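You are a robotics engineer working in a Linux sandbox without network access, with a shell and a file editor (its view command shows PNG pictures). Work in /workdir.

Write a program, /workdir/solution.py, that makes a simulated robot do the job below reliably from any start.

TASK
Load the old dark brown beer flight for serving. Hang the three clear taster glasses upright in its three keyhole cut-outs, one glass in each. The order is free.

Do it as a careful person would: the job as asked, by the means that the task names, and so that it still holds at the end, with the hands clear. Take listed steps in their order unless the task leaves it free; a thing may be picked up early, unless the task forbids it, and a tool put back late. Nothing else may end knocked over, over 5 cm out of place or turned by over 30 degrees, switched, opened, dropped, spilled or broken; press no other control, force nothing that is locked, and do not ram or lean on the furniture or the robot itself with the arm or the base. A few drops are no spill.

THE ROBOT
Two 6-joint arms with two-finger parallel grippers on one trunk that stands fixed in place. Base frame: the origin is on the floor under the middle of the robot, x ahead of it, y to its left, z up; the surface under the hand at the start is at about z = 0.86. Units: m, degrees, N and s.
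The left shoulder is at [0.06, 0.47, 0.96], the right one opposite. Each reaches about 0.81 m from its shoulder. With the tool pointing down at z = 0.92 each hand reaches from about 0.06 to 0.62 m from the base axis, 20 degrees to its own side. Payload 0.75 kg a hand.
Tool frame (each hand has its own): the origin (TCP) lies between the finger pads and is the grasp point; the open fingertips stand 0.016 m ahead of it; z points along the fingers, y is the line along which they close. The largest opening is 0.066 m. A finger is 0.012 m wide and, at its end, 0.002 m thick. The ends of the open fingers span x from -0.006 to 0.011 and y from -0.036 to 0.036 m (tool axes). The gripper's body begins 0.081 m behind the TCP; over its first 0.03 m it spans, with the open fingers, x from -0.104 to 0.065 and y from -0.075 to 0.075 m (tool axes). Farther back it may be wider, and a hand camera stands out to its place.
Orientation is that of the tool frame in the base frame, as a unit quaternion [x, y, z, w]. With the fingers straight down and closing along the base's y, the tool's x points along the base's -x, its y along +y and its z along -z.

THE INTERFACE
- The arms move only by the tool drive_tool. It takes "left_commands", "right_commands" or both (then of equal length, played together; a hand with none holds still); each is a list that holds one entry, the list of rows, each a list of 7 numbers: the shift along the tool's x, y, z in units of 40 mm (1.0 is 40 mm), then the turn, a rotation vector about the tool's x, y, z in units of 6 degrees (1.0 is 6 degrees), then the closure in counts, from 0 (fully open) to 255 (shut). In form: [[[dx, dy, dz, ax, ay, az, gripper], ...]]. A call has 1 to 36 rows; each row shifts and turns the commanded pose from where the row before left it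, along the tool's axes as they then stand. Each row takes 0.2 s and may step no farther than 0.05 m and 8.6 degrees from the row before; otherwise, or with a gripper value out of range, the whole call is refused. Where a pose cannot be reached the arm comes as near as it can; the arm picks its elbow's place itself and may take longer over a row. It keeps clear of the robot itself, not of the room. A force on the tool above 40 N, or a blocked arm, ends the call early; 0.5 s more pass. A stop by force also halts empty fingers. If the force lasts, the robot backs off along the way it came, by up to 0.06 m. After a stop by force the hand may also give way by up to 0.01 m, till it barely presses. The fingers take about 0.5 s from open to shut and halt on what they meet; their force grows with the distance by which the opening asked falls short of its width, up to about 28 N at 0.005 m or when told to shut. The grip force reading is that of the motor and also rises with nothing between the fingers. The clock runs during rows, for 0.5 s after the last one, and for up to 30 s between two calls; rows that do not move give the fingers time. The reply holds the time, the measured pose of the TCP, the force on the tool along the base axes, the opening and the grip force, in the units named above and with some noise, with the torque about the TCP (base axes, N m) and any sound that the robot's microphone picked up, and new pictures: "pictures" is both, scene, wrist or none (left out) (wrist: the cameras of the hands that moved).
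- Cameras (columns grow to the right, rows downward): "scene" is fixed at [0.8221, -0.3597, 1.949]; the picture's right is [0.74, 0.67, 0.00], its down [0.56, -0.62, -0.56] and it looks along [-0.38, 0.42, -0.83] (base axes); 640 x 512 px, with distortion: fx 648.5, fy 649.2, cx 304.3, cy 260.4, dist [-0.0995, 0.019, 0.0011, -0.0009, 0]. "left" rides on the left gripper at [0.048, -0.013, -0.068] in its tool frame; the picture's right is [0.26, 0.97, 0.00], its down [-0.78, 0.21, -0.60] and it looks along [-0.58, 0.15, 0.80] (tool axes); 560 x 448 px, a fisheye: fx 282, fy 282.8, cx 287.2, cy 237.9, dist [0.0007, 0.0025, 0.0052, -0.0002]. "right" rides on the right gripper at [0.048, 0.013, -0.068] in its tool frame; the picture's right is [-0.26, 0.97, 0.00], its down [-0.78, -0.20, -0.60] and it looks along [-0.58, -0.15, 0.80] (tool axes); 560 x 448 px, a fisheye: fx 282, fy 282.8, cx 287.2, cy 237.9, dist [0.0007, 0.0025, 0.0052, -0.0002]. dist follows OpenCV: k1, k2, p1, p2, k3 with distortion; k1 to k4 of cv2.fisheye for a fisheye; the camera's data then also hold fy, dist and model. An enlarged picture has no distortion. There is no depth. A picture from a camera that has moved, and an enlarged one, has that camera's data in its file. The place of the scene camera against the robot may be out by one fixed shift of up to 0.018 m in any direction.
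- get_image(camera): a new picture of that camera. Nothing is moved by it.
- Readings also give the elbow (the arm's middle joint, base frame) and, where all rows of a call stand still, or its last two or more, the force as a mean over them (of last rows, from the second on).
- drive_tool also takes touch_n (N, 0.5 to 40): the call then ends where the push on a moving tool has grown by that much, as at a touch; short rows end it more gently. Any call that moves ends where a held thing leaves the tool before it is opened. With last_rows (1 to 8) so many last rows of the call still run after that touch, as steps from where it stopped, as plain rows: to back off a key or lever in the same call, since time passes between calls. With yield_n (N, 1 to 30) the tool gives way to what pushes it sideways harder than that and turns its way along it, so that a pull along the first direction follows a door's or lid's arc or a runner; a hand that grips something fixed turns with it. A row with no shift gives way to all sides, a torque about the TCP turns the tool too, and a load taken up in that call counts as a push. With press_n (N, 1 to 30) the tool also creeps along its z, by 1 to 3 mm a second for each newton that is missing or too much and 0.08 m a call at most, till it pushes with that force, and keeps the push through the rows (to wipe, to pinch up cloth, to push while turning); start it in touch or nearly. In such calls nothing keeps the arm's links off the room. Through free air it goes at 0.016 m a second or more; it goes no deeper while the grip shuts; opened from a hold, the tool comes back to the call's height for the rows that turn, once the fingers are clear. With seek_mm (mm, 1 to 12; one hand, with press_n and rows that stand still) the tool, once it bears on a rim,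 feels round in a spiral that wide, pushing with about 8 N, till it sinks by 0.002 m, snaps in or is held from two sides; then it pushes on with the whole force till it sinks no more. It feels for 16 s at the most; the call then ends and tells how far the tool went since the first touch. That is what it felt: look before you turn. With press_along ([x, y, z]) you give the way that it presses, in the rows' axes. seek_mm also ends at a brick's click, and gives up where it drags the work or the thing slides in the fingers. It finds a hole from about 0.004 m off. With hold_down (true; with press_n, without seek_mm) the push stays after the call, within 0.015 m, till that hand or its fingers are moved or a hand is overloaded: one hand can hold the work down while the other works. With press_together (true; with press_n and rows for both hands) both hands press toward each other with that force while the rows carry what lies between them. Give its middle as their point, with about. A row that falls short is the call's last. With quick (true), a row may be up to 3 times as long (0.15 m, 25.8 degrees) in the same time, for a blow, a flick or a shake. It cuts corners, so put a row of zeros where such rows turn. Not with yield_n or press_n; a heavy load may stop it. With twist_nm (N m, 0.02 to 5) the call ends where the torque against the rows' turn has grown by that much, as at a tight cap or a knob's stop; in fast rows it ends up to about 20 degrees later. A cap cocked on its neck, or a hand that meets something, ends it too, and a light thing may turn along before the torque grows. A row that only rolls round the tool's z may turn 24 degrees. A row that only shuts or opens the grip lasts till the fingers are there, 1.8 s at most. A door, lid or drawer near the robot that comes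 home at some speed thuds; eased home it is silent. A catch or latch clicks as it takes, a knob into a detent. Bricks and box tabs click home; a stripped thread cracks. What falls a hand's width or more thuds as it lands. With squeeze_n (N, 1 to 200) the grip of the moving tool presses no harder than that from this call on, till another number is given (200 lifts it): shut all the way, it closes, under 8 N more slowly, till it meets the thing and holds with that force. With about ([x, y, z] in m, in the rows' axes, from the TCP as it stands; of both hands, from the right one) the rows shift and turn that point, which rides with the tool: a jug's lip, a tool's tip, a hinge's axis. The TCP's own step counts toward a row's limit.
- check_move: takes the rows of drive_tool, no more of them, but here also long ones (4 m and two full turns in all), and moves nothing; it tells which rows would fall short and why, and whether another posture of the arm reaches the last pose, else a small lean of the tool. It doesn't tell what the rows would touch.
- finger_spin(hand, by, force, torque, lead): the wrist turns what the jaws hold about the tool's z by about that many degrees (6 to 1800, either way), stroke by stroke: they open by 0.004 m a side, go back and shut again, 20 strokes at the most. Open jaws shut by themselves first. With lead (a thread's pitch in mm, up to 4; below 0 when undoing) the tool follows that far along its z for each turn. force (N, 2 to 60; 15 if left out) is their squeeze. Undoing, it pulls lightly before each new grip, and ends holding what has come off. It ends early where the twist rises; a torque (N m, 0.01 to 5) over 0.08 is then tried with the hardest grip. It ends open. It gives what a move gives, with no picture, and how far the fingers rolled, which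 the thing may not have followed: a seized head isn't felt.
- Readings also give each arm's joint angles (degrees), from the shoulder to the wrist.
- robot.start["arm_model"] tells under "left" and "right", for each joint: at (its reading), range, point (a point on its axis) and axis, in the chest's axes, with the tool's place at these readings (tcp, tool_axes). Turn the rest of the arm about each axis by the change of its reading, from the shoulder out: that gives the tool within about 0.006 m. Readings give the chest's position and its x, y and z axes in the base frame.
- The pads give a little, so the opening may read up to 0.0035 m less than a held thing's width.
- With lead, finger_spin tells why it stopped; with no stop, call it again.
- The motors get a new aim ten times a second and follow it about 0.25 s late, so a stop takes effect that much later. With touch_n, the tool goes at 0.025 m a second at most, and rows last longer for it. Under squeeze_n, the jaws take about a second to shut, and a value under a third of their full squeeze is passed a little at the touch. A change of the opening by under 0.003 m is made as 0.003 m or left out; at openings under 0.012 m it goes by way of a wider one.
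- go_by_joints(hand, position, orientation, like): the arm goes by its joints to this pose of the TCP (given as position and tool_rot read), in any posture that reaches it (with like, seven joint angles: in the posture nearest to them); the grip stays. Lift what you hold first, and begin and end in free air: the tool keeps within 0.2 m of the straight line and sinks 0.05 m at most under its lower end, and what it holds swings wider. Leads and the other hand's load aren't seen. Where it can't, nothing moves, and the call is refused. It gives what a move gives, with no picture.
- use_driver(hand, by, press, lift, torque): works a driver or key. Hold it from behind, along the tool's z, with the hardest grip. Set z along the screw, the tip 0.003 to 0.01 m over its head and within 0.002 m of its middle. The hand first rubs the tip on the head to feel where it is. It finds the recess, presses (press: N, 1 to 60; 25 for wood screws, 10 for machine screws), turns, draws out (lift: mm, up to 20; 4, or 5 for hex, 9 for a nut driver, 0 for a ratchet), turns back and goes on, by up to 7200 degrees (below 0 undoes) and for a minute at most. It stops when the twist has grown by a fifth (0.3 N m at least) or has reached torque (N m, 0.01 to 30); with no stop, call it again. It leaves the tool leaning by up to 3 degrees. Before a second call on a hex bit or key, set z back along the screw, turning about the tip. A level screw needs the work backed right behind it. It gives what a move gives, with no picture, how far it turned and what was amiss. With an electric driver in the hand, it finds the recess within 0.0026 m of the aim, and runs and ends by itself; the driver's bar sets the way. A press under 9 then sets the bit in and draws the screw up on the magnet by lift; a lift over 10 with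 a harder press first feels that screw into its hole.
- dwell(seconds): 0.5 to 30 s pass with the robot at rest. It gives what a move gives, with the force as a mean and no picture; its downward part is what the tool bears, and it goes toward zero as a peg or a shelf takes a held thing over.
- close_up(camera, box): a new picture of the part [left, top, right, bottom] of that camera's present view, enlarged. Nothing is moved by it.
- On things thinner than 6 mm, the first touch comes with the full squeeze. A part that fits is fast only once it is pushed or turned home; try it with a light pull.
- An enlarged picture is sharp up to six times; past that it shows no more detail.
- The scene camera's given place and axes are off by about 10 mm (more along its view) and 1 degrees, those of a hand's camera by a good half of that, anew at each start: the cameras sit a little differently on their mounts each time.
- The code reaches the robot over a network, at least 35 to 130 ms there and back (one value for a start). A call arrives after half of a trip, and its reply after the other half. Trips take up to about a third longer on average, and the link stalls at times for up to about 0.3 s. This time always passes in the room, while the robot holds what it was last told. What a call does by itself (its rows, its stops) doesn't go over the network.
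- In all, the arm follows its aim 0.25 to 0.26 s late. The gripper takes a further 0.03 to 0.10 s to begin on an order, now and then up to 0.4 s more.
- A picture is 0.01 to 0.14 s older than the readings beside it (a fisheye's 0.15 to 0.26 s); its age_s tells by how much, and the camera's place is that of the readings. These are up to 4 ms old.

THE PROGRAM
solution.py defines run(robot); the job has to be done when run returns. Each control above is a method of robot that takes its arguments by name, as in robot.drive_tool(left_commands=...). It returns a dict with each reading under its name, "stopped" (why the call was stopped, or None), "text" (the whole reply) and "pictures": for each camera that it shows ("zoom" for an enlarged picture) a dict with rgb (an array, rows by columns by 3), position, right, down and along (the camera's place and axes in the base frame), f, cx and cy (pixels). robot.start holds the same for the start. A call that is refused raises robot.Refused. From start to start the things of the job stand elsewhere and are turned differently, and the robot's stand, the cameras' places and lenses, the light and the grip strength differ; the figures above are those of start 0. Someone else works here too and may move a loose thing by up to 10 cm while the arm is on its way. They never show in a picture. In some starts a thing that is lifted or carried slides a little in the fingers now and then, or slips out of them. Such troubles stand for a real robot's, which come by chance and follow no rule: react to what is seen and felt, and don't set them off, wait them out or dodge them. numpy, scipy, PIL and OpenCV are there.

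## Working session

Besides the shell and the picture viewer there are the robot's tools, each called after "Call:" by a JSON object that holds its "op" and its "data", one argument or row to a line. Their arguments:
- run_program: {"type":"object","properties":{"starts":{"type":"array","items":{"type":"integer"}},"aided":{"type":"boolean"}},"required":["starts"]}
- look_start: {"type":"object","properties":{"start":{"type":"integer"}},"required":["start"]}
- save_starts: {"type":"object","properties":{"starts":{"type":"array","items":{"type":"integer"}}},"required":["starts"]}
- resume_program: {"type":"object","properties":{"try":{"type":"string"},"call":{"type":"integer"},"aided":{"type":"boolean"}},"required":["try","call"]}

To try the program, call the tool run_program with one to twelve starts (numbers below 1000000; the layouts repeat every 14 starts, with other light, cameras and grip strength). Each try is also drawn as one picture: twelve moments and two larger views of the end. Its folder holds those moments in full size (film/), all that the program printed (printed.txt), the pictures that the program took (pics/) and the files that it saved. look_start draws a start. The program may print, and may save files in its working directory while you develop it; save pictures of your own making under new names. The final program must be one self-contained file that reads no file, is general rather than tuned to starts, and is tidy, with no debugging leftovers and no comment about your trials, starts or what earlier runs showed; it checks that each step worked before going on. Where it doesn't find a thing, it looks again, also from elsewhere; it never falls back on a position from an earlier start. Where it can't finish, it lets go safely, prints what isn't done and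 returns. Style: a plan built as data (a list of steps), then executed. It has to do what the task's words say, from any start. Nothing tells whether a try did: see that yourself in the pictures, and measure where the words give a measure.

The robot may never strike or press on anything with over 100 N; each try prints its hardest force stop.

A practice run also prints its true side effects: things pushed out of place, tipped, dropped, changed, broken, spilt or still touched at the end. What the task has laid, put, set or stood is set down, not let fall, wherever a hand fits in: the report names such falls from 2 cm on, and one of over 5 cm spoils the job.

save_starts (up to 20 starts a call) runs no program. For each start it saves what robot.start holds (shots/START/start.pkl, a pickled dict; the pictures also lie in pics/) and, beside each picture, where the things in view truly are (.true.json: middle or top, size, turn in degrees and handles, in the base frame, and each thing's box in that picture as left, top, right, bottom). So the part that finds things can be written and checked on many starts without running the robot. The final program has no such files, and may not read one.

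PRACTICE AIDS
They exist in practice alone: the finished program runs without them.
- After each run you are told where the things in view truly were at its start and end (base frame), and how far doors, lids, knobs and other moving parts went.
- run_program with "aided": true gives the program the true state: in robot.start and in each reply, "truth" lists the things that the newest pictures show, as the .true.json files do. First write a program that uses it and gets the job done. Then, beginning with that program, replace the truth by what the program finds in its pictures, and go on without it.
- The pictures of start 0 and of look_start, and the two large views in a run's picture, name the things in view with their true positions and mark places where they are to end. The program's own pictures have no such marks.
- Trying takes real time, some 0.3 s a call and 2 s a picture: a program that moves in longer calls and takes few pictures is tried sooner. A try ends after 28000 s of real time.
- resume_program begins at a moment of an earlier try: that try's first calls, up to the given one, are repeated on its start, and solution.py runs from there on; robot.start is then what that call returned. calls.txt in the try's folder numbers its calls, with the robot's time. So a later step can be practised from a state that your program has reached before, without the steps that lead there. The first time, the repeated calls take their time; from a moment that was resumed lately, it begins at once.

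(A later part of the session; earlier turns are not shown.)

```bash
cd /workdir; sed -n 420,800p dev/main.py
```

```text
        for a, b in zip([here] + path, path):
            (p, R), (p1, R1) = self.place(a), self.place(b)
            count = max(norm(p1 - p) / step, Rot.from_matrix(R.T @ R1).magnitude() / 0.09, abs(b - a).max() / 0.14,
                        abs(b - a)[2] / 0.035 * (b[2] < STRAIGHT))
            moving = abs(b - a) > rad(0.03)
            way = np.where(moving, np.sign(b - a), way)
            before, lag = lag, np.where(moving, np.where(b > a, *self.lag(b)), lag)
            if abs(lag - before).max() > rad(0.4):
                rows.append(a + before + 0.85 * (lag - before))
            rows += list(np.linspace(a, b, int(count) + 2)[1:] + lag)
        taken = self.send(rows + rows[-1:])
        if norm(self.pose()[0] - self.place(path[-1])[0]) > 0.025:
            self.aim = None
            raise Setback(f'the {self.side} arm fell short')
        if taken:
            surprise = rows[-1] - self.joints(self.pose()) - self.lag(path[-1])
            went = np.array([way > 0, way < 0]) & (np.arange(6) < learn)
            self.extra_lag = np.clip(self.extra_lag + 0.7 * went * surprise, -rad(0.7), rad(0.7))

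    def move(self, *goals, step=0.025, within=None, free=3):
        """Straight lines through the goals; then, if asked, settle to within so much of the last.

        free tells how many joints, from the shoulder out, are sure to meet no resistance.
        """
        path, (p, R) = [], self.pose()
        for p1, R1 in goals:
            if norm(self.wrist((p1, R1))) > REACH + 0.006:
                raise Setback(f'the {self.side} arm cannot reach that far')
            start, end = turn(-self.bearing(p) * UP) @ R, turn(-self.bearing(p1) * UP) @ R1
            spin = Rot.from_matrix(start.T @ end).as_rotvec()
            for t in np.linspace(0, 1, int(max(1.1 * norm(p1 - p) / step, norm(spin) / 0.07)) + 2)[1:]:
                point = p + t * (p1 - p)
                path.append(self.joints((point, turn(self.bearing(point) * UP) @ start @ turn(t * spin))))
            p, R = p1, R1
        self.follow(path, step, free)
        for _ in range(5 if within else 0):
            q, miss = self.joints(self.pose()), p - self.pose()[0]
            if norm(miss * (1, 1, 0.5)) < within or (free < 3 and norm(miss) > 0.008):
                break
            slope = np.array([self.place(q + 1e-4 * e)[0] - self.place(q)[0] for e in np.eye(6)[:3]]) / 1e-4
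            change = np.linalg.solve(slope.T, miss)
            change[abs(change) * norm(slope * (1, 1, 0.5)) < 0.55 * within] = 0
            self.follow([q + np.r_[change, 0, 0, 0]], step, free)

    def flex(self):
        """Bend a nearly straight elbow. It takes turns with the shoulder, so that their friction does not add up."""
        q = self.joints(self.pose())
        if q[2] < STRAIGHT:
            self.follow([q + rad([0, 9, -0.2, 0, 0, 0])], 0.012, 0)
            self.follow([q + rad([0, 8.8, 13, 0, 0, 0])], 0.012, 0)

    def carry_to(self, goal):
        """A long move at height. Where the wrist would pass its singularity, the hand dips over it."""
        here = self.pose()
        if self.joints(here)[3] * self.joints(goal)[3] < 0:
            middle = (here[0] + goal[0]) / 2
            self.move(stance(middle, self.bearing(middle), rad(50)))
        self.move(goal)

    def jaws(self, closure):
        if self.aim is None:
            self.leap(self.pose())
        self.closure = closure
        self.send([self.aim] * 4, squeeze_n=SQUEEZE)
        return self.job.state[self.side + '_width']

    def facing(self, point, heading, pitch, back, z=None):
        """A stance, pitched less where the arm would not reach it otherwise."""
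        poses = [stance(point, heading, pitch - flatter, back, z) for flatter in rad(np.arange(0, 40, 2))]
        return next((pose for pose in poses if norm(self.wrist(pose)) < REACH), poses[0])

    def post(self, distance, inward, pitch, heading=None):
        """A pose high over the bench, given from the shoulder."""
        bearing = self.inward * rad(inward)
        return stance(self.shoulder + distance * ring(bearing), bearing if heading is None else heading,
                      rad(pitch), z=BENCH + 0.24)

    def travel(self, goal):
        """A long move with empty fingers. To or from the rest, it leads close past the shoulder."""
        resting = any(self.inward * self.bearing(p) < -rad(60) for p, _ in (self.pose(), goal))
        self.move(*[self.post(*HOME)] * resting, goal, step=0.035)

    def stoop(self, step):
        """The poses that lead down to a fallen glass, all facing it: from high up and drawn back to astride it."""
        backs = np.array([0.16, 0.1, 0.05, 0.035, SHY + 0.012 * abs(step.roll)])
        p, R = stance(np.zeros(3), step.roll, step.pitch, backs)
        drawn = np.outer([1, 0.4, 0, 0, 0], step.draw * ring(self.bearing(step.place)))
        axes = on_side(step.heading)
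        return [(step.place + off - by, turn(between(off, off - by)) @ axes @ R) for off, by in zip(p @ axes.T, drawn)]

    def straighten(self):
        """Take a stooped hand back the way it came."""
        p, R = self.pose()
        if p[2] < BENCH + 0.15:
            self.move((p + max(BENCH + 0.075 - p[2], 0.005) * UP, R), self.stooped, step=0.012)
        self.follow([self.joints(self.post(*HOME))])
        self.stooped = None

    def park(self):
        """Rest out to the side, where the arm hides nothing from the scene camera."""
        rest = self.post(0.27, -80, 70)
        if norm(self.pose()[0] - rest[0]) > 0.03:
            self.travel(rest)


# ---------------------------------------------------------------------------------- planning

class Planner:
    """Chooses arms, order, headings and pitch so that the hand reaches and touches nothing else."""
    SWINGS = rad(np.arange(-87, 88, 6))
    PITCHES = (30, 25, 20, 15)
    # The hand as balls in the tool frame: centre and radius.
    BALLS = np.array([(x, s * y, z, r) for s in (1, -1) for x, y, z, r in (
        (4, 35, 11, 5), (3, 37, -8, 7), (8, 41, -28, 9), (15, 45, -55, 11), (18, 60, -96, 17), (-15, 60, -96, 17),
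        (18, 30, -96, 17), (46, 12, -85, 22), (-82, 0, -113, 30), (0, 0, -130, 40), (0, 0, -180, 40))]) / 1000
    # Room to keep out of, as boxes in the flight's frame: the board, the work light to its left and
    # the other flight to its right.
    BOXES = np.array([[(FLIGHT.FRONT, -FLIGHT.HALF, -1), (FLIGHT.BACK, FLIGHT.HALF, 0.004)],
                      [(-0.1, 0.285, 0.155), (1, 1, 1)], [(-0.055, -1, -1), (1, -0.345, 0.016)]])

    def __init__(self, job):
        self.job = job
        self.glasses = [tuple(p) for p in job.standing]
        self.feet = {*self.glasses, *(tuple(job.seat(hole)) for hole in job.filled)}
        self.feet = self.feet.union(*(self.outline(*glass) for glass in job.fallen))
        self.holes = [i for i in range(3) if i not in job.filled]
        self.access = functools.cache(self.access)

    def clearance(self, pose, feet, hung=False):
        """The least gap between the hand and the glasses or boxes. A hung glass has the fingers just over the board."""
        balls = pose[0][:, None] + self.BALLS[:, :3] @ pose[1].transpose(0, 2, 1)
        gaps = [np.stack([norm(balls[..., :2] - foot[:2]) - GLASS.RADIUS, balls[..., 2] - foot[2] - GLASS.HEIGHT], -1)
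                for foot in feet]
        local = (balls - self.job.flight[0]) @ self.job.flight[1] + np.outer(hung * (self.BALLS[:, 2] > -0.06), UP)
        gaps += [np.maximum(low - local, local - high) for low, high in self.BOXES]
        return np.min([norm(np.maximum(gap, 0)) - self.BALLS[:, 3] for gap in gaps], (0, 2))

    def access(self, arm, pitch, foot, feet):
        """Cost and heading of the best way to a glass at foot, with other glasses at feet."""
        foot, pitch, job = np.array(foot), rad(pitch), self.job
        heading = arm.bearing(foot) + self.SWINGS
        hung = foot[2] > BENCH + 0.02
        grip = foot + GRIP * UP
        if hung:
            low = [stance(grip, heading, pitch, back) for back in (0, 0.02, 0.04)]
            high = [stance(grip, heading, pitch, z=BOARD + GRIP + 0.012),
                    stance(grip - 0.12 * job.flight[1][:, 0], heading, pitch, z=CARRY)]
        else:
            gate = job.gate(foot, heading)
            low = [stance(grip, heading, pitch, t * gate) for t in np.linspace(0, 1, 5)]
            high = [stance(grip, heading, pitch, gate, z) for z in (BENCH + 0.15, CARRY)]
        clear = np.min([self.clearance(pose, np.array(feet), hung) for pose in low], 0)
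        stretch = np.array([norm(arm.wrist(pose)) for pose in low + high])
        q = np.degrees([arm.joints(pose) for pose in low + high])
        crook = q[..., 4].min(0)
        wanted, square = (0.02, 0.3) if hung else (0.04, np.clip(job.depth(foot) / 0.1 + 0.8, 0, 1.5))
        cost = ((4 * np.maximum(1 - clear / wanted, 0)) ** 2
                + (np.maximum(stretch.max(0) - 0.56, 0) / 0.009) ** 2
                + (np.maximum(22 - crook, 0) / 4) ** 2
                + (self.SWINGS / rad(25)) ** 2 + 0.3 * (self.SWINGS * arm.inward > 0)
                + square * ((heading - azimuth(job.flight[1][:, 0])) / rad(12)) ** 2)
        for failed in job.failures:
            if failed.arm is arm and norm(failed.place - foot) < 0.03:
                cost += 3 + 4 * np.exp(-((heading - failed.heading) / rad(12)) ** 2)
        able = ((clear > 0.002) & (stretch.max(0) < REACH) & (stretch.min(0) > 0.15)
                & (crook > 11) & (q[..., 4].max(0) < 100)
                & (abs(q[..., [3, 5]]).max((0, 2)) < 160) & (np.ptp(q[..., 3], axis=0) < 170))
        cost = np.where(able, cost, np.inf)
        return cost.min(), heading[cost.argmin()]

    def transfer(self, source, target, feet, hole=None):
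        """The cheapest way for one arm to take a glass to a keyhole or to a place on the bench."""
        options = []
        for arm, pitch in itertools.product(self.job.arms, self.PITCHES):
            (first, take), (second, give) = (self.access(arm, pitch, foot, feet) for foot in (source, target))
            action, place = ('stand', np.array(target)) if hole is None else ('hang', hole)
            steps = [Step('fetch', arm, np.array(source), take, rad(pitch)),
                     Step(action, arm, place, give, rad(pitch)), Step('park', arm)]
            options.append((first + second + (30 - pitch) / 3, steps))
        return min(options, key=lambda option: option[0])

    def free_spots(self, feet):
        p, R = self.job.flight
        spots = [p + R @ (x, y, BENCH - BOARD) for x in (-0.15, -0.2) for y in np.arange(-0.24, 0.19, 0.06)]
        return [tuple(spot) for spot in spots if all(norm(spot - foot) > 0.11 for foot in feet)]

    def deliver(self, glass, hole, feet):
        """One glass into one keyhole: at one go, or else by way of a free spot on the bench."""
        seat = tuple(self.job.seat(hole))
        options = [self.transfer(glass, seat, feet, hole)]
        for spot in self.free_spots(feet) if options[0][0] > 25 else []:
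            (first, bring), (second, hang) = self.transfer(glass, spot, feet), self.transfer(spot, seat, feet, hole)
            options.append((first + second + 25, bring + hang))
        return min(options, key=lambda option: option[0])

    def outline(self, waist, heading):
        """Feet of upright glasses, sunk into the bench, that take up the room of a fallen one."""
        return {tuple(waist + t * ring(heading) - 0.065 * UP) for t in (-0.04, 0, 0.03)}

    def stooping(self, step, feet):
        """The cost of one way down to a fallen glass."""
        arm = step.arm
        down = tuple(map(np.array, zip(*arm.stoop(step))))
        stretch, q = norm(arm.wrist(down)).max(), arm.joints(down)
        failures = [failed for failed in self.job.failures
                    if failed[:2] == step[:2] and norm(failed.place - step.place) < 0.03]
        if (stretch > REACH or q[:, 4].min() < rad(15) or q[:, 4].max() > rad(120) or len(failures) > 2
                or abs(q[:, [3, 5]]).max() > rad(168) or np.ptp(q[:, 5]) > rad(90)):
            return np.inf
        swing = tuple(map(np.array, zip(*map(arm.place, np.linspace(arm.joints(arm.post(*HOME)), q[0], 10)))))
        clear = min(self.clearance(down, np.array(feet)).min(), self.clearance(swing, np.array(feet)).min() - 0.02)
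        if clear < 0.004:
            return np.inf
        return ((5 * max(1 - clear / 0.04, 0)) ** 2 + (max(stretch - 0.555, 0) / 0.01) ** 2 + (step.roll / rad(8)) ** 2
                + (step.draw / 0.045) ** 2 + 10 * sum(abs(failed.roll - step.roll) < rad(9) for failed in failures))

    def righting(self, waist, heading):
        """The cheapest way to pick up a fallen glass and stand it on a free spot."""
        feet, options = tuple(sorted(self.feet - self.outline(waist, heading))), [(np.inf, [])]
        rolls, draws = rad(np.arange(-24, 25, 6)), np.linspace(0, 0.12, 5)
        for arm, pitch, roll, draw in itertools.product(self.job.arms, (20, 30, 40), rolls, draws):
            first = Step('pick_up', arm, waist, heading, rad(pitch), roll, draw)
            cost = self.stooping(first, feet)
            for spot in self.free_spots(feet) if cost < np.inf else []:
                more, give = self.access(arm, pitch, spot, feet)
                second = Step('stand', arm, np.array(spot), give, rad(pitch))
                options.append((cost + more, [first, second, Step('park', arm)]))
        return min(options, key=lambda option: option[0])

    def checks(self):
        """The steps that look at each glass once all three hang."""
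        seats = [tuple(self.job.seat(hole)) for hole in range(3)]
        ways = [self.transfer(seat, seat, tuple(sorted(set(seats) - {seat})), hole)[1]
                for hole, seat in enumerate(seats)]
        return [step for _, hang, park in ways for step in (hang._replace(action='check'), park)]

    def plan(self):
        """The steps that right a fallen glass, or else hang as many as can be hung and check them if that is all."""
        if not self.holes:
            return self.checks()
        for total, steps in itertools.starmap(self.righting, self.job.fallen):
            if total < np.inf:
                return steps
        for count in range(min(len(self.glasses), len(self.holes)), 0, -1):
            options = []
            for glasses, holes in itertools.product(itertools.permutations(self.glasses, count),
                                                    itertools.permutations(self.holes, count)):
                feet = set(self.feet)
                total, steps = 0, []
                for glass, hole in zip(glasses, holes):
                    feet.remove(glass)
                    cost, more = self.deliver(glass, hole, tuple(sorted(feet)))
                    total, steps = total + cost, steps + more + [Step('confirm')]
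                    feet.add(tuple(self.job.seat(hole)))
                options.append((total, steps))
            total, steps = min(options, key=lambda option: option[0])
            if total < np.inf:
                return steps + (self.checks() if count == len(self.holes) else [])
        return []


# --------------------------------------------------------------------------------------- job

class Job:
    def __init__(self, robot):
        self.robot, self.state = robot, robot.start
        self.arms = [Arm(self, side) for side in ('left', 'right')]
        self.scene_shift = None     # true less given place of the scene camera
        self.flight = None
        self.standing = []          # feet of the glasses on the bench
        self.fallen = []            # waist and heading of those that lie on their side
        self.filled = set()         # keyholes with a glass
        self.unsure = {0, 1, 2}     # keyholes where a missing glass may hang
        self.failures = []          # steps that went wrong, to be done another way next time

    def command(self, control, **arguments):
        try:
            self.state = getattr(self.robot, control)(**arguments)
        except self.robot.Refused as refusal:
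            raise Setback(f'{control} was refused: {refusal}')
        return self.state

    def seat(self, hole, flight=None, z=SEAT):
        p, R = flight or self.flight
        return p + R @ (0, FLIGHT.HOLES[hole], z)

    def depth(self, p):
        """How far a point lies behind the flight's front edge."""
        return (p - self.flight[0]) @ self.flight[1][:, 0] - FLIGHT.FRONT

    def gate(self, foot, heading):
        """How far before a glass the hand comes down. Among the things at the back it stays low."""
        slope = np.maximum(ring(heading) @ self.flight[1][:, 0], 0.5)
        return np.maximum(0.075, (self.depth(foot) + 0.14) / slope)

    def note_flight(self, fit):
        self.flight = np.r_[fit.p[:2], BOARD], turn(azimuth(fit.R[:, 0]) * UP)

    # Looking

    def scene(self, round_point=None, view=None):
        """A scene picture, or a close-up round a point of the given one."""
        shift = np.zeros(3) if self.scene_shift is None else self.scene_shift
        if round_point is None:
            return View(self.robot.get_image(camera='scene')['pictures']['scene'], shift)
        half = np.array([1.25, 1]) * 0.09 * view.picture['f'] / norm(round_point - view.eye)
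        middle = np.clip(view.pixels(round_point), half, view.size - half)
        box = np.r_[middle - half, middle + half].round().astype(int).tolist()
        return View(self.robot.close_up(camera='scene', box=box)['pictures']['zoom'], shift)

    def views(self):
        """The scene picture first, then pictures from the hands at other places."""
        yield self.scene()
        for post, arm in itertools.product(((0.42, 35, 45), (0.36, 50, 50), (0.26, 72, 50)), self.arms):
            arm.travel(arm.post(*post, heading=0.0))
            view = arm.view()
            if self.flight:
                with contextlib.suppress(Setback):
                    self.see_flight(arm, view, self.flight, 0.015, 0.25)
            arm.park()
            yield view

    def find_flight(self, view):
        fits = [view.fit(FLIGHT, p, R, view.doubt(p, 0.006, 0.4, 0.004, 2.5))
                for p, R in view.scan(FLIGHT, BOARD, 0.012, rad(np.arange(-40, 41, 10)), 3)]
        best = max(fits, key=lambda fit: fit.score)
        return best if best.score > 0.5 else None

    def judge(self, view, fits):
        """Choose between the readings of one glass: from afar, one that stands and one that lies can look alike."""
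        def sharpen(fit):
            p = np.r_[fit.p[:2], BENCH + GLASS.OUTSIDE * lies(fit.R)]
            fit = close.fit(GLASS, p, fit.R if lies(fit.R) else LEVEL, close.doubt(p, 0.006, 0.35, 0, 2), 3)
            return close.vet(GLASS, fit, 3)

        def trust(fit):
            failed = [step.place for step in self.failures if step.action == ('pick_up' if lies(fit.R) else 'fetch')]
            return fit.score - 0.06 * sum(norm((place - centre(fit))[:2]) < 0.04 for place in failed)

        if view.fisheye:
            return max((view.vet(GLASS, fit) for fit in fits), key=trust)
        close = self.scene(centre(fits[0]), view)
        return max(map(sharpen, fits), key=trust)

    def find_glasses(self, view, found):
        """Add the loose glasses in this view, standing or fallen, to those already found."""
        def known(fit):
            return any(norm((centre(fit) - other)[:2]) < 0.06 or view.in_line(centre(fit), other)
                       for other in [*map(centre, found), *(self.seat(hole, z=SEAT + 0.05) for hole in self.filled)])

        places = [*((p, LEVEL) for p in self.standing), *view.scan(GLASS, BENCH, 0.005, [0.0], 10),
                  *view.scan(GLASS, BENCH + GLASS.OUTSIDE, 0.008, rad(np.arange(0, 360, 10)), 8, on_side(0.0))]
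        fits = [view.fit(GLASS, p, R, view.doubt(p, 0.006, 0.35, 0.002, 4)) for p, R in places
                if not known(Fit(0, p, R))]
        fits.sort(key=lambda fit: (lies(fit.R), -fit.score))
        for first in fits:
            if len(found) + len(self.filled) >= 3 or known(first) or first.score < (0.35 if lies(first.R) else 0.22):
                continue
            rivals = [fit for fit in fits if lies(fit.R) != lies(first.R) and view.in_line(centre(fit), centre(first))]
            fit = self.judge(view, [first] + rivals[:1])
            need, leeway = (0.52, 0.045) if lies(fit.R) else (0.46, 0.025)
            if fit.score > need and abs(fit.p[2] - BENCH) < leeway and not known(fit):
                found.append(fit)

    def hangs(self, view, hole):
        """Whether a close-up of this scene picture shows a glass in the keyhole."""
        seat = self.seat(hole)
        fit = self.scene(seat + 0.06 * UP, view).fit(GLASS, seat, LEVEL, IN_KEYHOLE, 3)
        return fit.score > 0.47 and norm(fit.p - SEAT * fit.R[:, 2] - self.seat(hole, z=0)) < 0.025

    def survey(self):
        """Find the flight, the glasses that hang in it and those that are still to be hung."""
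        flight, found = None, []
        for view in self.views():
            if not flight:
                flight = self.find_flight(view)
                if flight:
                    self.note_flight(flight)
            self.find_glasses(view, found)
            for hole in self.unsure - self.filled if flight and not view.fisheye else ():
                if len(found) + len(self.filled) < 3 and self.hangs(view, hole):
```

```bash
cd /workdir; sed -n 800,1130p dev/main.py
```

```text
                if len(found) + len(self.filled) < 3 and self.hangs(view, hole):
                    self.filled.add(hole)
            if flight and len(found) + len(self.filled) >= 3:
                break
        if not flight:
            raise Setback('the old flight was not found')
        self.standing = [np.r_[p[:2], BENCH] for _, p, R in found if not lies(R)]
        self.fallen = [(np.r_[(p + WAIST * R[:, 2])[:2], BENCH + 0.028], azimuth(R[:, 2]))
                       for _, p, R in found if lies(R)]

    def calibrate(self):
        """Place each hand's camera by its fingertips, and the scene camera by the hands' view of the flight."""
        for arm in self.arms:
            arm.leap(arm.post(*HOME))
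            arm.park()
        rough, shifts = self.find_flight(self.scene()), []
        if rough:
            self.note_flight(rough)
        for arm in self.arms:
            for post in ((0.41, 58, 88), (0.47, 55, 88), (0.45, 70, 80)):
                arm.travel(arm.post(*post, heading=rad(10) * arm.inward))
                p, R = arm.pose()
                tips = arm.view().fit(FINGERS, p, R, 0.005 * np.eye(6)[:3], 1.5)
                if tips.score > 0.65:
                    arm.mount = arm.mount + (p - tips.p) @ R
                    break
            else:
                raise Setback(f'the {arm.side} camera does not show its fingertips')
            if rough:
                with contextlib.suppress(Setback):
                    seen, _ = self.see_flight(arm, arm.view(), self.flight, 0.02, 0.25)
                    shifts.append(np.r_[seen[:2], BOARD] - rough.p)
            arm.park()
        self.scene_shift = np.mean(shifts, 0) if shifts else np.zeros(3)

    def see_glass(self, arm, foot, R, slide, limit):
        """Where the hand sees a glass. One that stands is upright, which tells how the hand is tilted."""
        view = arm.view()
        stands = foot[2] < BENCH + 0.025 and not lies(R)
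        R = LEVEL if stands else R
        others = [other for other in self.standing if norm((other - foot)[:2]) > 0.05]
        fit = view.fit(NEAR_GLASS, foot, R, view.doubt(foot, 0.004, 2.5, slide, 400 * slide), taken=others)
        tilt = between(fit.R[:, 2], R[:, 2])
        if (fit.score < 0.32 or view.vet(NEAR_GLASS, fit).score < 0.26 or norm((fit.p - foot)[:2]) > limit
                or norm(tilt) > rad(15 if stands else 25)):
            raise Setback('the glass is not where it was')
        return arm.correct(view, fit, turn(0.5 * stands * tilt))

    def see_load(self, arm):
        """Measure how the glass lies in the fingers. Returns the picture."""
        view, (p, R), (foot, axis) = arm.view(), arm.pose(), arm.glass()
        pivots = [np.r_[np.cross(e, foot - p), e] * rad(angle) for e, angle in zip(R.T, (2.5, 6, 2.5))]
        fit = view.fit(NEAR_GLASS, foot, turn(between(UP, axis)), np.r_[pivots, 0.004 * np.eye(6)[:3]])
        seen = np.array([fit.p - p, fit.R[:, 2]]) @ R
        gripped = arm.closure and self.state[arm.side + '_width'] > 0.04
        if fit.score > 0.25 and norm(np.cross(*seen)) < 0.025:
            same = norm(seen[0] - arm.load[0]) < 0.003 and norm(seen[1] - arm.load[1]) < 0.05
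            arm.load = (seen + arm.load) / 2 if same else seen
        elif not gripped:
            arm.load = None
            raise Setback('the glass is no longer in the fingers')
        return view

    def check_load(self, arm, pitch):
        """Make sure that the glass is still held well. Returns the picture."""
        view = self.see_load(arm)
        foot, axis = arm.load
        if abs(GRIP + 0.002 + foot @ axis) > 0.012 or norm(between(tool_axes(0.0, pitch) @ axis, UP)) > rad(13):
            raise Setback('the glass has slid in the fingers')
        return view

    def see_flight(self, arm, view, flight, slide, need):
        """Where the hand sees the flight. It is level and its angle is known, which tells how the hand is turned."""
        p, R = flight
        fit = view.fit(FLIGHT, p, R, view.doubt(p, slide / 2, 180 * slide, slide, 50 * slide))
        if fit.score > need:
            fit = arm.correct(view, fit, R @ fit.R.T)
        if fit.score <= need or norm(fit.p - p) > 0.03 + 3 * slide:
            raise Setback('the flight is not where it was')
        return fit.p, R

    # Steps

    def perform(self, steps):
        for step in steps:
            try:
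                getattr(self, step.action)(step)
            except Setback:
                if step.heading is not None:
                    place = self.seat(step.place) if np.isscalar(step.place) else step.place
                    self.failures.append(step._replace(place=place))
                raise

    def confirm(self, step):
        before = [self.flight[0]] + self.standing
        self.survey()
        after = [self.flight[0]] + self.standing
        if len(before) != len(after) or any(min(norm(p - np.array(before))) > 0.025 for p in after):
            raise Setback('something has been moved')

    def park(self, step):
        step.arm.park()

    def grip(self, arm, fit, aim):
        """Bring the fingers round a glass, to the pose that aim gives for where it is seen, and close them."""
        for tries in range(4):
            if norm((aim(fit)[0] - arm.pose()[0]) * (1, 1, 0.6)) < 0.002:
                break
            arm.move(aim(fit), step=0.005, within=0.001 if tries else None)
            fit = self.see_glass(arm, fit.p, fit.R, 0.0, 0.015)
        p, R = arm.pose()
        arm.load = np.array([fit.p - p, fit.R[:, 2]]) @ R
        if not 0.045 < arm.jaws(255) < 0.0655:
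            raise Setback('the fingers did not close on the glass')
        self.see_load(arm)

    def take(self, step, fit, stages):
        """Close in on an upright glass, with a look at each stage, and grip it."""
        arm = step.arm
        for back, height, slope in stages:
            arm.move(arm.facing(fit.p + height * fit.R[:, 2], step.heading, slope, back), step=0.012,
                     within=0.001 if back < 0.04 else 0.004)
            fit = self.see_glass(arm, fit.p, fit.R, 0.002, 0.025)
        self.grip(arm, fit, lambda fit: stance(fit.p + GRIP * fit.R[:, 2], step.heading, step.pitch, SHY))

    def pick_up(self, step):
        """Grip a fallen glass from above, lift it, and turn the hand back into its usual posture."""
        def way(fit):
            return arm.stoop(step._replace(place=fit.p + WAIST * fit.R[:, 2], heading=azimuth(fit.R[:, 2])))

        arm, R = step.arm, on_side(step.heading)
        arm.travel(arm.post(*HOME))
        arm.stooped = arm.stoop(step)[0]
        arm.follow([arm.joints(arm.stooped)])
        fit = self.see_glass(arm, step.place - WAIST * R[:, 2], R, 0.012, 0.05)
        for stage in (1, 2, 3):
            arm.move(way(fit)[stage], step=0.012, within=0.002)
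            fit = self.see_glass(arm, fit.p, fit.R, 0.003, 0.025)
        self.grip(arm, fit, lambda fit: way(fit)[-1])
        arm.straighten()
        self.see_load(arm)

    def fetch(self, step):
        arm, foot, heading, pitch = step[1:5]
        gate = self.gate(foot, heading)
        arm.travel(arm.facing(foot, heading, rad(58), gate, BENCH + 0.2))
        fit = self.see_glass(arm, foot, LEVEL, 0.012, 0.045)
        stages = [(gate, 0.16, rad(48)), (gate, 0.13, pitch + rad(5)), (gate, 0.1, pitch), (gate - 0.01, GRIP, pitch)]
        self.take(step, fit, stages + [(back, GRIP, pitch) for back in (0.11, 0.065, 0.03) if back < gate - 0.025])
        self.standing = [other for other in self.standing if norm(other - foot) > 0.04]
        p, arm.bench = arm.pose()[0], arm.glass()[0][2]
        for back, z in ((0, p[2] + 0.012), (gate - 0.075, p[2] + 0.025), (gate, CARRY)):
            arm.move(arm.facing(p, heading, pitch, back, z), step=0.015 if z == CARRY else 0.008)
            self.check_load(arm, pitch)

    def holding(self, step, foot):
        """The tool pose that has the held glass upright with its foot at this point."""
        arm = step.arm
        for flatter in rad(np.arange(0, 7, 0.5)):
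            R = tool_axes(step.heading, step.pitch)
            R = turn(between(R @ arm.load[1], UP)) @ R @ turn([0, -flatter, 0])
            pose = foot - R @ arm.load[0], R
            if norm(arm.wrist(pose)) < REACH:
                break
        return pose

    def over(self, step, flight, back, z):
        """The tool pose that has the foot of the glass this far before its keyhole and over the board."""
        return self.holding(step, self.seat(step.place, flight, z) - back * flight[1][:, 0])

    def off_seat(self, step, flight):
        return step.arm.glass()[0] - self.seat(step.place, flight)

    def hang(self, step):
        arm, flight = step.arm, self.flight
        arm.carry_to(self.over(step, flight, 0.14, CARRY - GRIP - BOARD))
        self.check_load(arm, step.pitch)
        fit = self.find_flight(self.scene())
        if fit and norm((fit.p - flight[0])[:2]) > 0.02:
            self.note_flight(fit)
            raise Setback('the flight has been moved')
        for back, z, slide in ((0.12, 0.02, 0.01), (0.085, 0.016, 0.003)):
            arm.move(self.over(step, flight, back, z), step=0.012, within=0.004)
            flight = self.see_flight(arm, self.check_load(arm, step.pitch), flight, slide, 0.15)
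        arm.move(self.over(step, flight, 0.02, 0.013), step=0.01)
        for _ in range(3):
            arm.move(self.over(step, flight, 0, 0.008), step=0.006, within=0.001)
            flight = self.see_flight(arm, self.check_load(arm, step.pitch), flight, 0.0012, 0.05)
            if norm(self.off_seat(step, flight)[:2]) < 0.002:
                break
        self.lower(step, flight)

    def lower(self, step, flight):
        """Lower the glass in its keyhole until it, or the fingertips, all but touch; then let go."""
        arm = step.arm
        self.unsure.add(step.place)
        self.filled.discard(step.place)
        arm.move(self.over(step, flight, 0, -0.03), step=0.006, within=0.0015, free=0)
        for _ in range(3):
            self.see_load(arm)
            z, foot = max(SEAT + 0.002, 0.019 + arm.load[0] @ arm.load[1]), self.off_seat(step, flight)[2] + SEAT
            if not z + 0.003 < foot < -0.02:
                break
            arm.move(self.over(step, flight, 0, z), step=0.004, free=0)
        miss = self.off_seat(step, flight)
        if miss[2] > 0.016 or norm(miss[:2]) > 0.012:
            raise Setback('the glass did not go down into its keyhole')
        self.filled.add(step.place)
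        self.let_go(arm)

    def check(self, step):
        """Look at a hung glass from above. If it leans, take it again and seat it anew."""
        arm, hole, heading, pitch = step[1:5]
        for last in (False, False, True):
            arm.travel(arm.facing(self.seat(hole), heading, rad(52), 0.17, CARRY))
            view = arm.view()
            flight = self.see_flight(arm, view, self.flight, 0.012, 0.3)
            seat = self.seat(hole, flight)
            fit = view.fit(NEAR_GLASS, seat, flight[1], IN_KEYHOLE)
            if fit.score < 0.38:
                self.filled.discard(hole)
                self.unsure.discard(hole)
                raise Setback('the glass is not seen in its keyhole')
            if lean(fit.R) < UPRIGHT or last:
                break
            self.take(step, fit, [(0.1, GRIP + 0.03, pitch), (0.06, GRIP + 0.008, pitch), (0.03, GRIP + 0.002, pitch)])
            foot, axis = arm.glass()
            self.lower(step, (flight[0] + foot - SEAT * axis - self.seat(hole, flight, 0), flight[1]))

    def stand(self, step):
        """Lower the held glass onto the bench until the hand no longer sinks; then let go."""
        arm = step.arm
        spot = np.r_[step.place[:2], arm.bench]
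        if arm.glass()[0][2] > BENCH + 0.05:
            arm.carry_to(self.holding(step, spot + (CARRY - GRIP - BENCH) * UP))
            for height in (0.06, 0.025):
                self.see_load(arm)
                arm.move(self.holding(step, spot + height * UP), step=0.012)
        self.see_load(arm)
        z = np.inf
        for height in np.arange(0.014, -0.03, -0.007):
            arm.move(self.holding(step, spot + height * UP), step=0.004, free=0)
            before, z = z, arm.pose()[0][2]
            if before - z < 0.003:
                break
        arm.move(self.holding(step, spot + (height + 0.007) * UP), step=0.004, free=0)
        self.let_go(arm)
        self.standing.append(step.place)

    def let_go(self, arm):
        """Open, centre the fingers on a narrow part of the glass, draw them out, and rise."""
        arm.jaws(0)
        self.see_load(arm)
        (p, R), (foot, axis) = arm.pose(), arm.glass()
        height, back = (p - foot) @ axis, -ring(azimuth(R[:, 2]))
        middle = foot + (GRIP if height > GRIP + 0.004 else height) * axis
        middle += (p - middle) @ back * back
        if norm(middle - p) > 0.001:
            arm.move((middle, R), step=0.004, within=0.001, free=1)
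        arm.move((middle + 0.006 * back, R), step=0.003, within=0.0015, free=1)
        arm.move((middle + 0.015 * back + 0.001 * UP, R), (middle + 0.045 * back + 0.004 * UP, R), step=0.005, free=0)
        self.see_glass(arm, foot, turn(between(UP, axis)), 0.004, 0.025)
        arm.load = None
        self.rise(arm)

    def rise(self, arm):
        p, R = arm.pose()
        heading = azimuth(R[:, 2])
        out = p - (self.gate(p, heading) - 0.075) * ring(heading)
        top = np.r_[(out - 0.03 * ring(heading))[:2], CARRY]
        if p[2] < BOARD:
            arm.move((out, R), (top, R), step=0.015)
        elif p[2] < CARRY - 0.02:
            arm.move((np.r_[(p - 0.06 * ring(heading))[:2], CARRY], R), step=0.015)

    def put_down(self, arm):
        """Stand the held glass on the bench: right below if it is still low, or else on a free spot."""
        (p, R), (foot, _) = arm.pose(), arm.glass()
        if foot[2] < BENCH + 0.03:
            return self.stand(Step('stand', arm, np.r_[foot[:2], BENCH], azimuth(R[:, 2]), rad(30)))
        arm.move((p + max(BOARD + 0.03 - foot[2], 0) * UP, R), step=0.01)
        arm.flex()
        p, R = arm.pose()
        arm.move((p - max(self.depth(arm.glass()[0]) + 0.09, 0) * self.flight[1][:, 0], R), step=0.015)
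        planner = Planner(self)
        feet = tuple(sorted(planner.feet))
        _, heading, spot = min((*planner.access(arm, 30, spot, feet), spot) for spot in planner.free_spots(feet))
        self.stand(Step('stand', arm, np.array(spot), heading, rad(30)))

    def clear_hands(self):
        """After a setback: stand a held glass on the bench, and take both arms out of the way."""
        for arm in self.arms:
            if arm.load is not None:
                self.see_load(arm)
            elif arm.closure:
                arm.jaws(0)
            if arm.stooped:
                arm.straighten()
            if arm.closure:
                self.put_down(arm)
            elif arm.load is not None:
                self.let_go(arm)
            elif self.flight:
                self.rise(arm)
            arm.park()


def run(robot):
    job, stuck = Job(robot), 0
    for attempt in range(ROUNDS + 3):
        try:
            if job.scene_shift is None:
                job.calibrate()
            job.clear_hands()
            if attempt >= ROUNDS or stuck == 3:
                break
            job.survey()
            steps = Planner(job).plan()
            stuck = 0 if steps else stuck + 1
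            if not steps:
                raise Setback('no glass was found that an arm can bring to a free keyhole')
            job.perform(steps)
            if len(job.filled) == 3:
                print('Done: a glass hangs in each of the three keyholes.')
                return
        except Setback as setback:
            print(f'Looking again, because {setback}.')
    if len(job.filled) < 3:
        print(f'Not done: {3 - len(job.filled)} of the three keyholes got no glass.')
    else:
        print('Not done: all three glasses hang, but they could not all be checked.')
```

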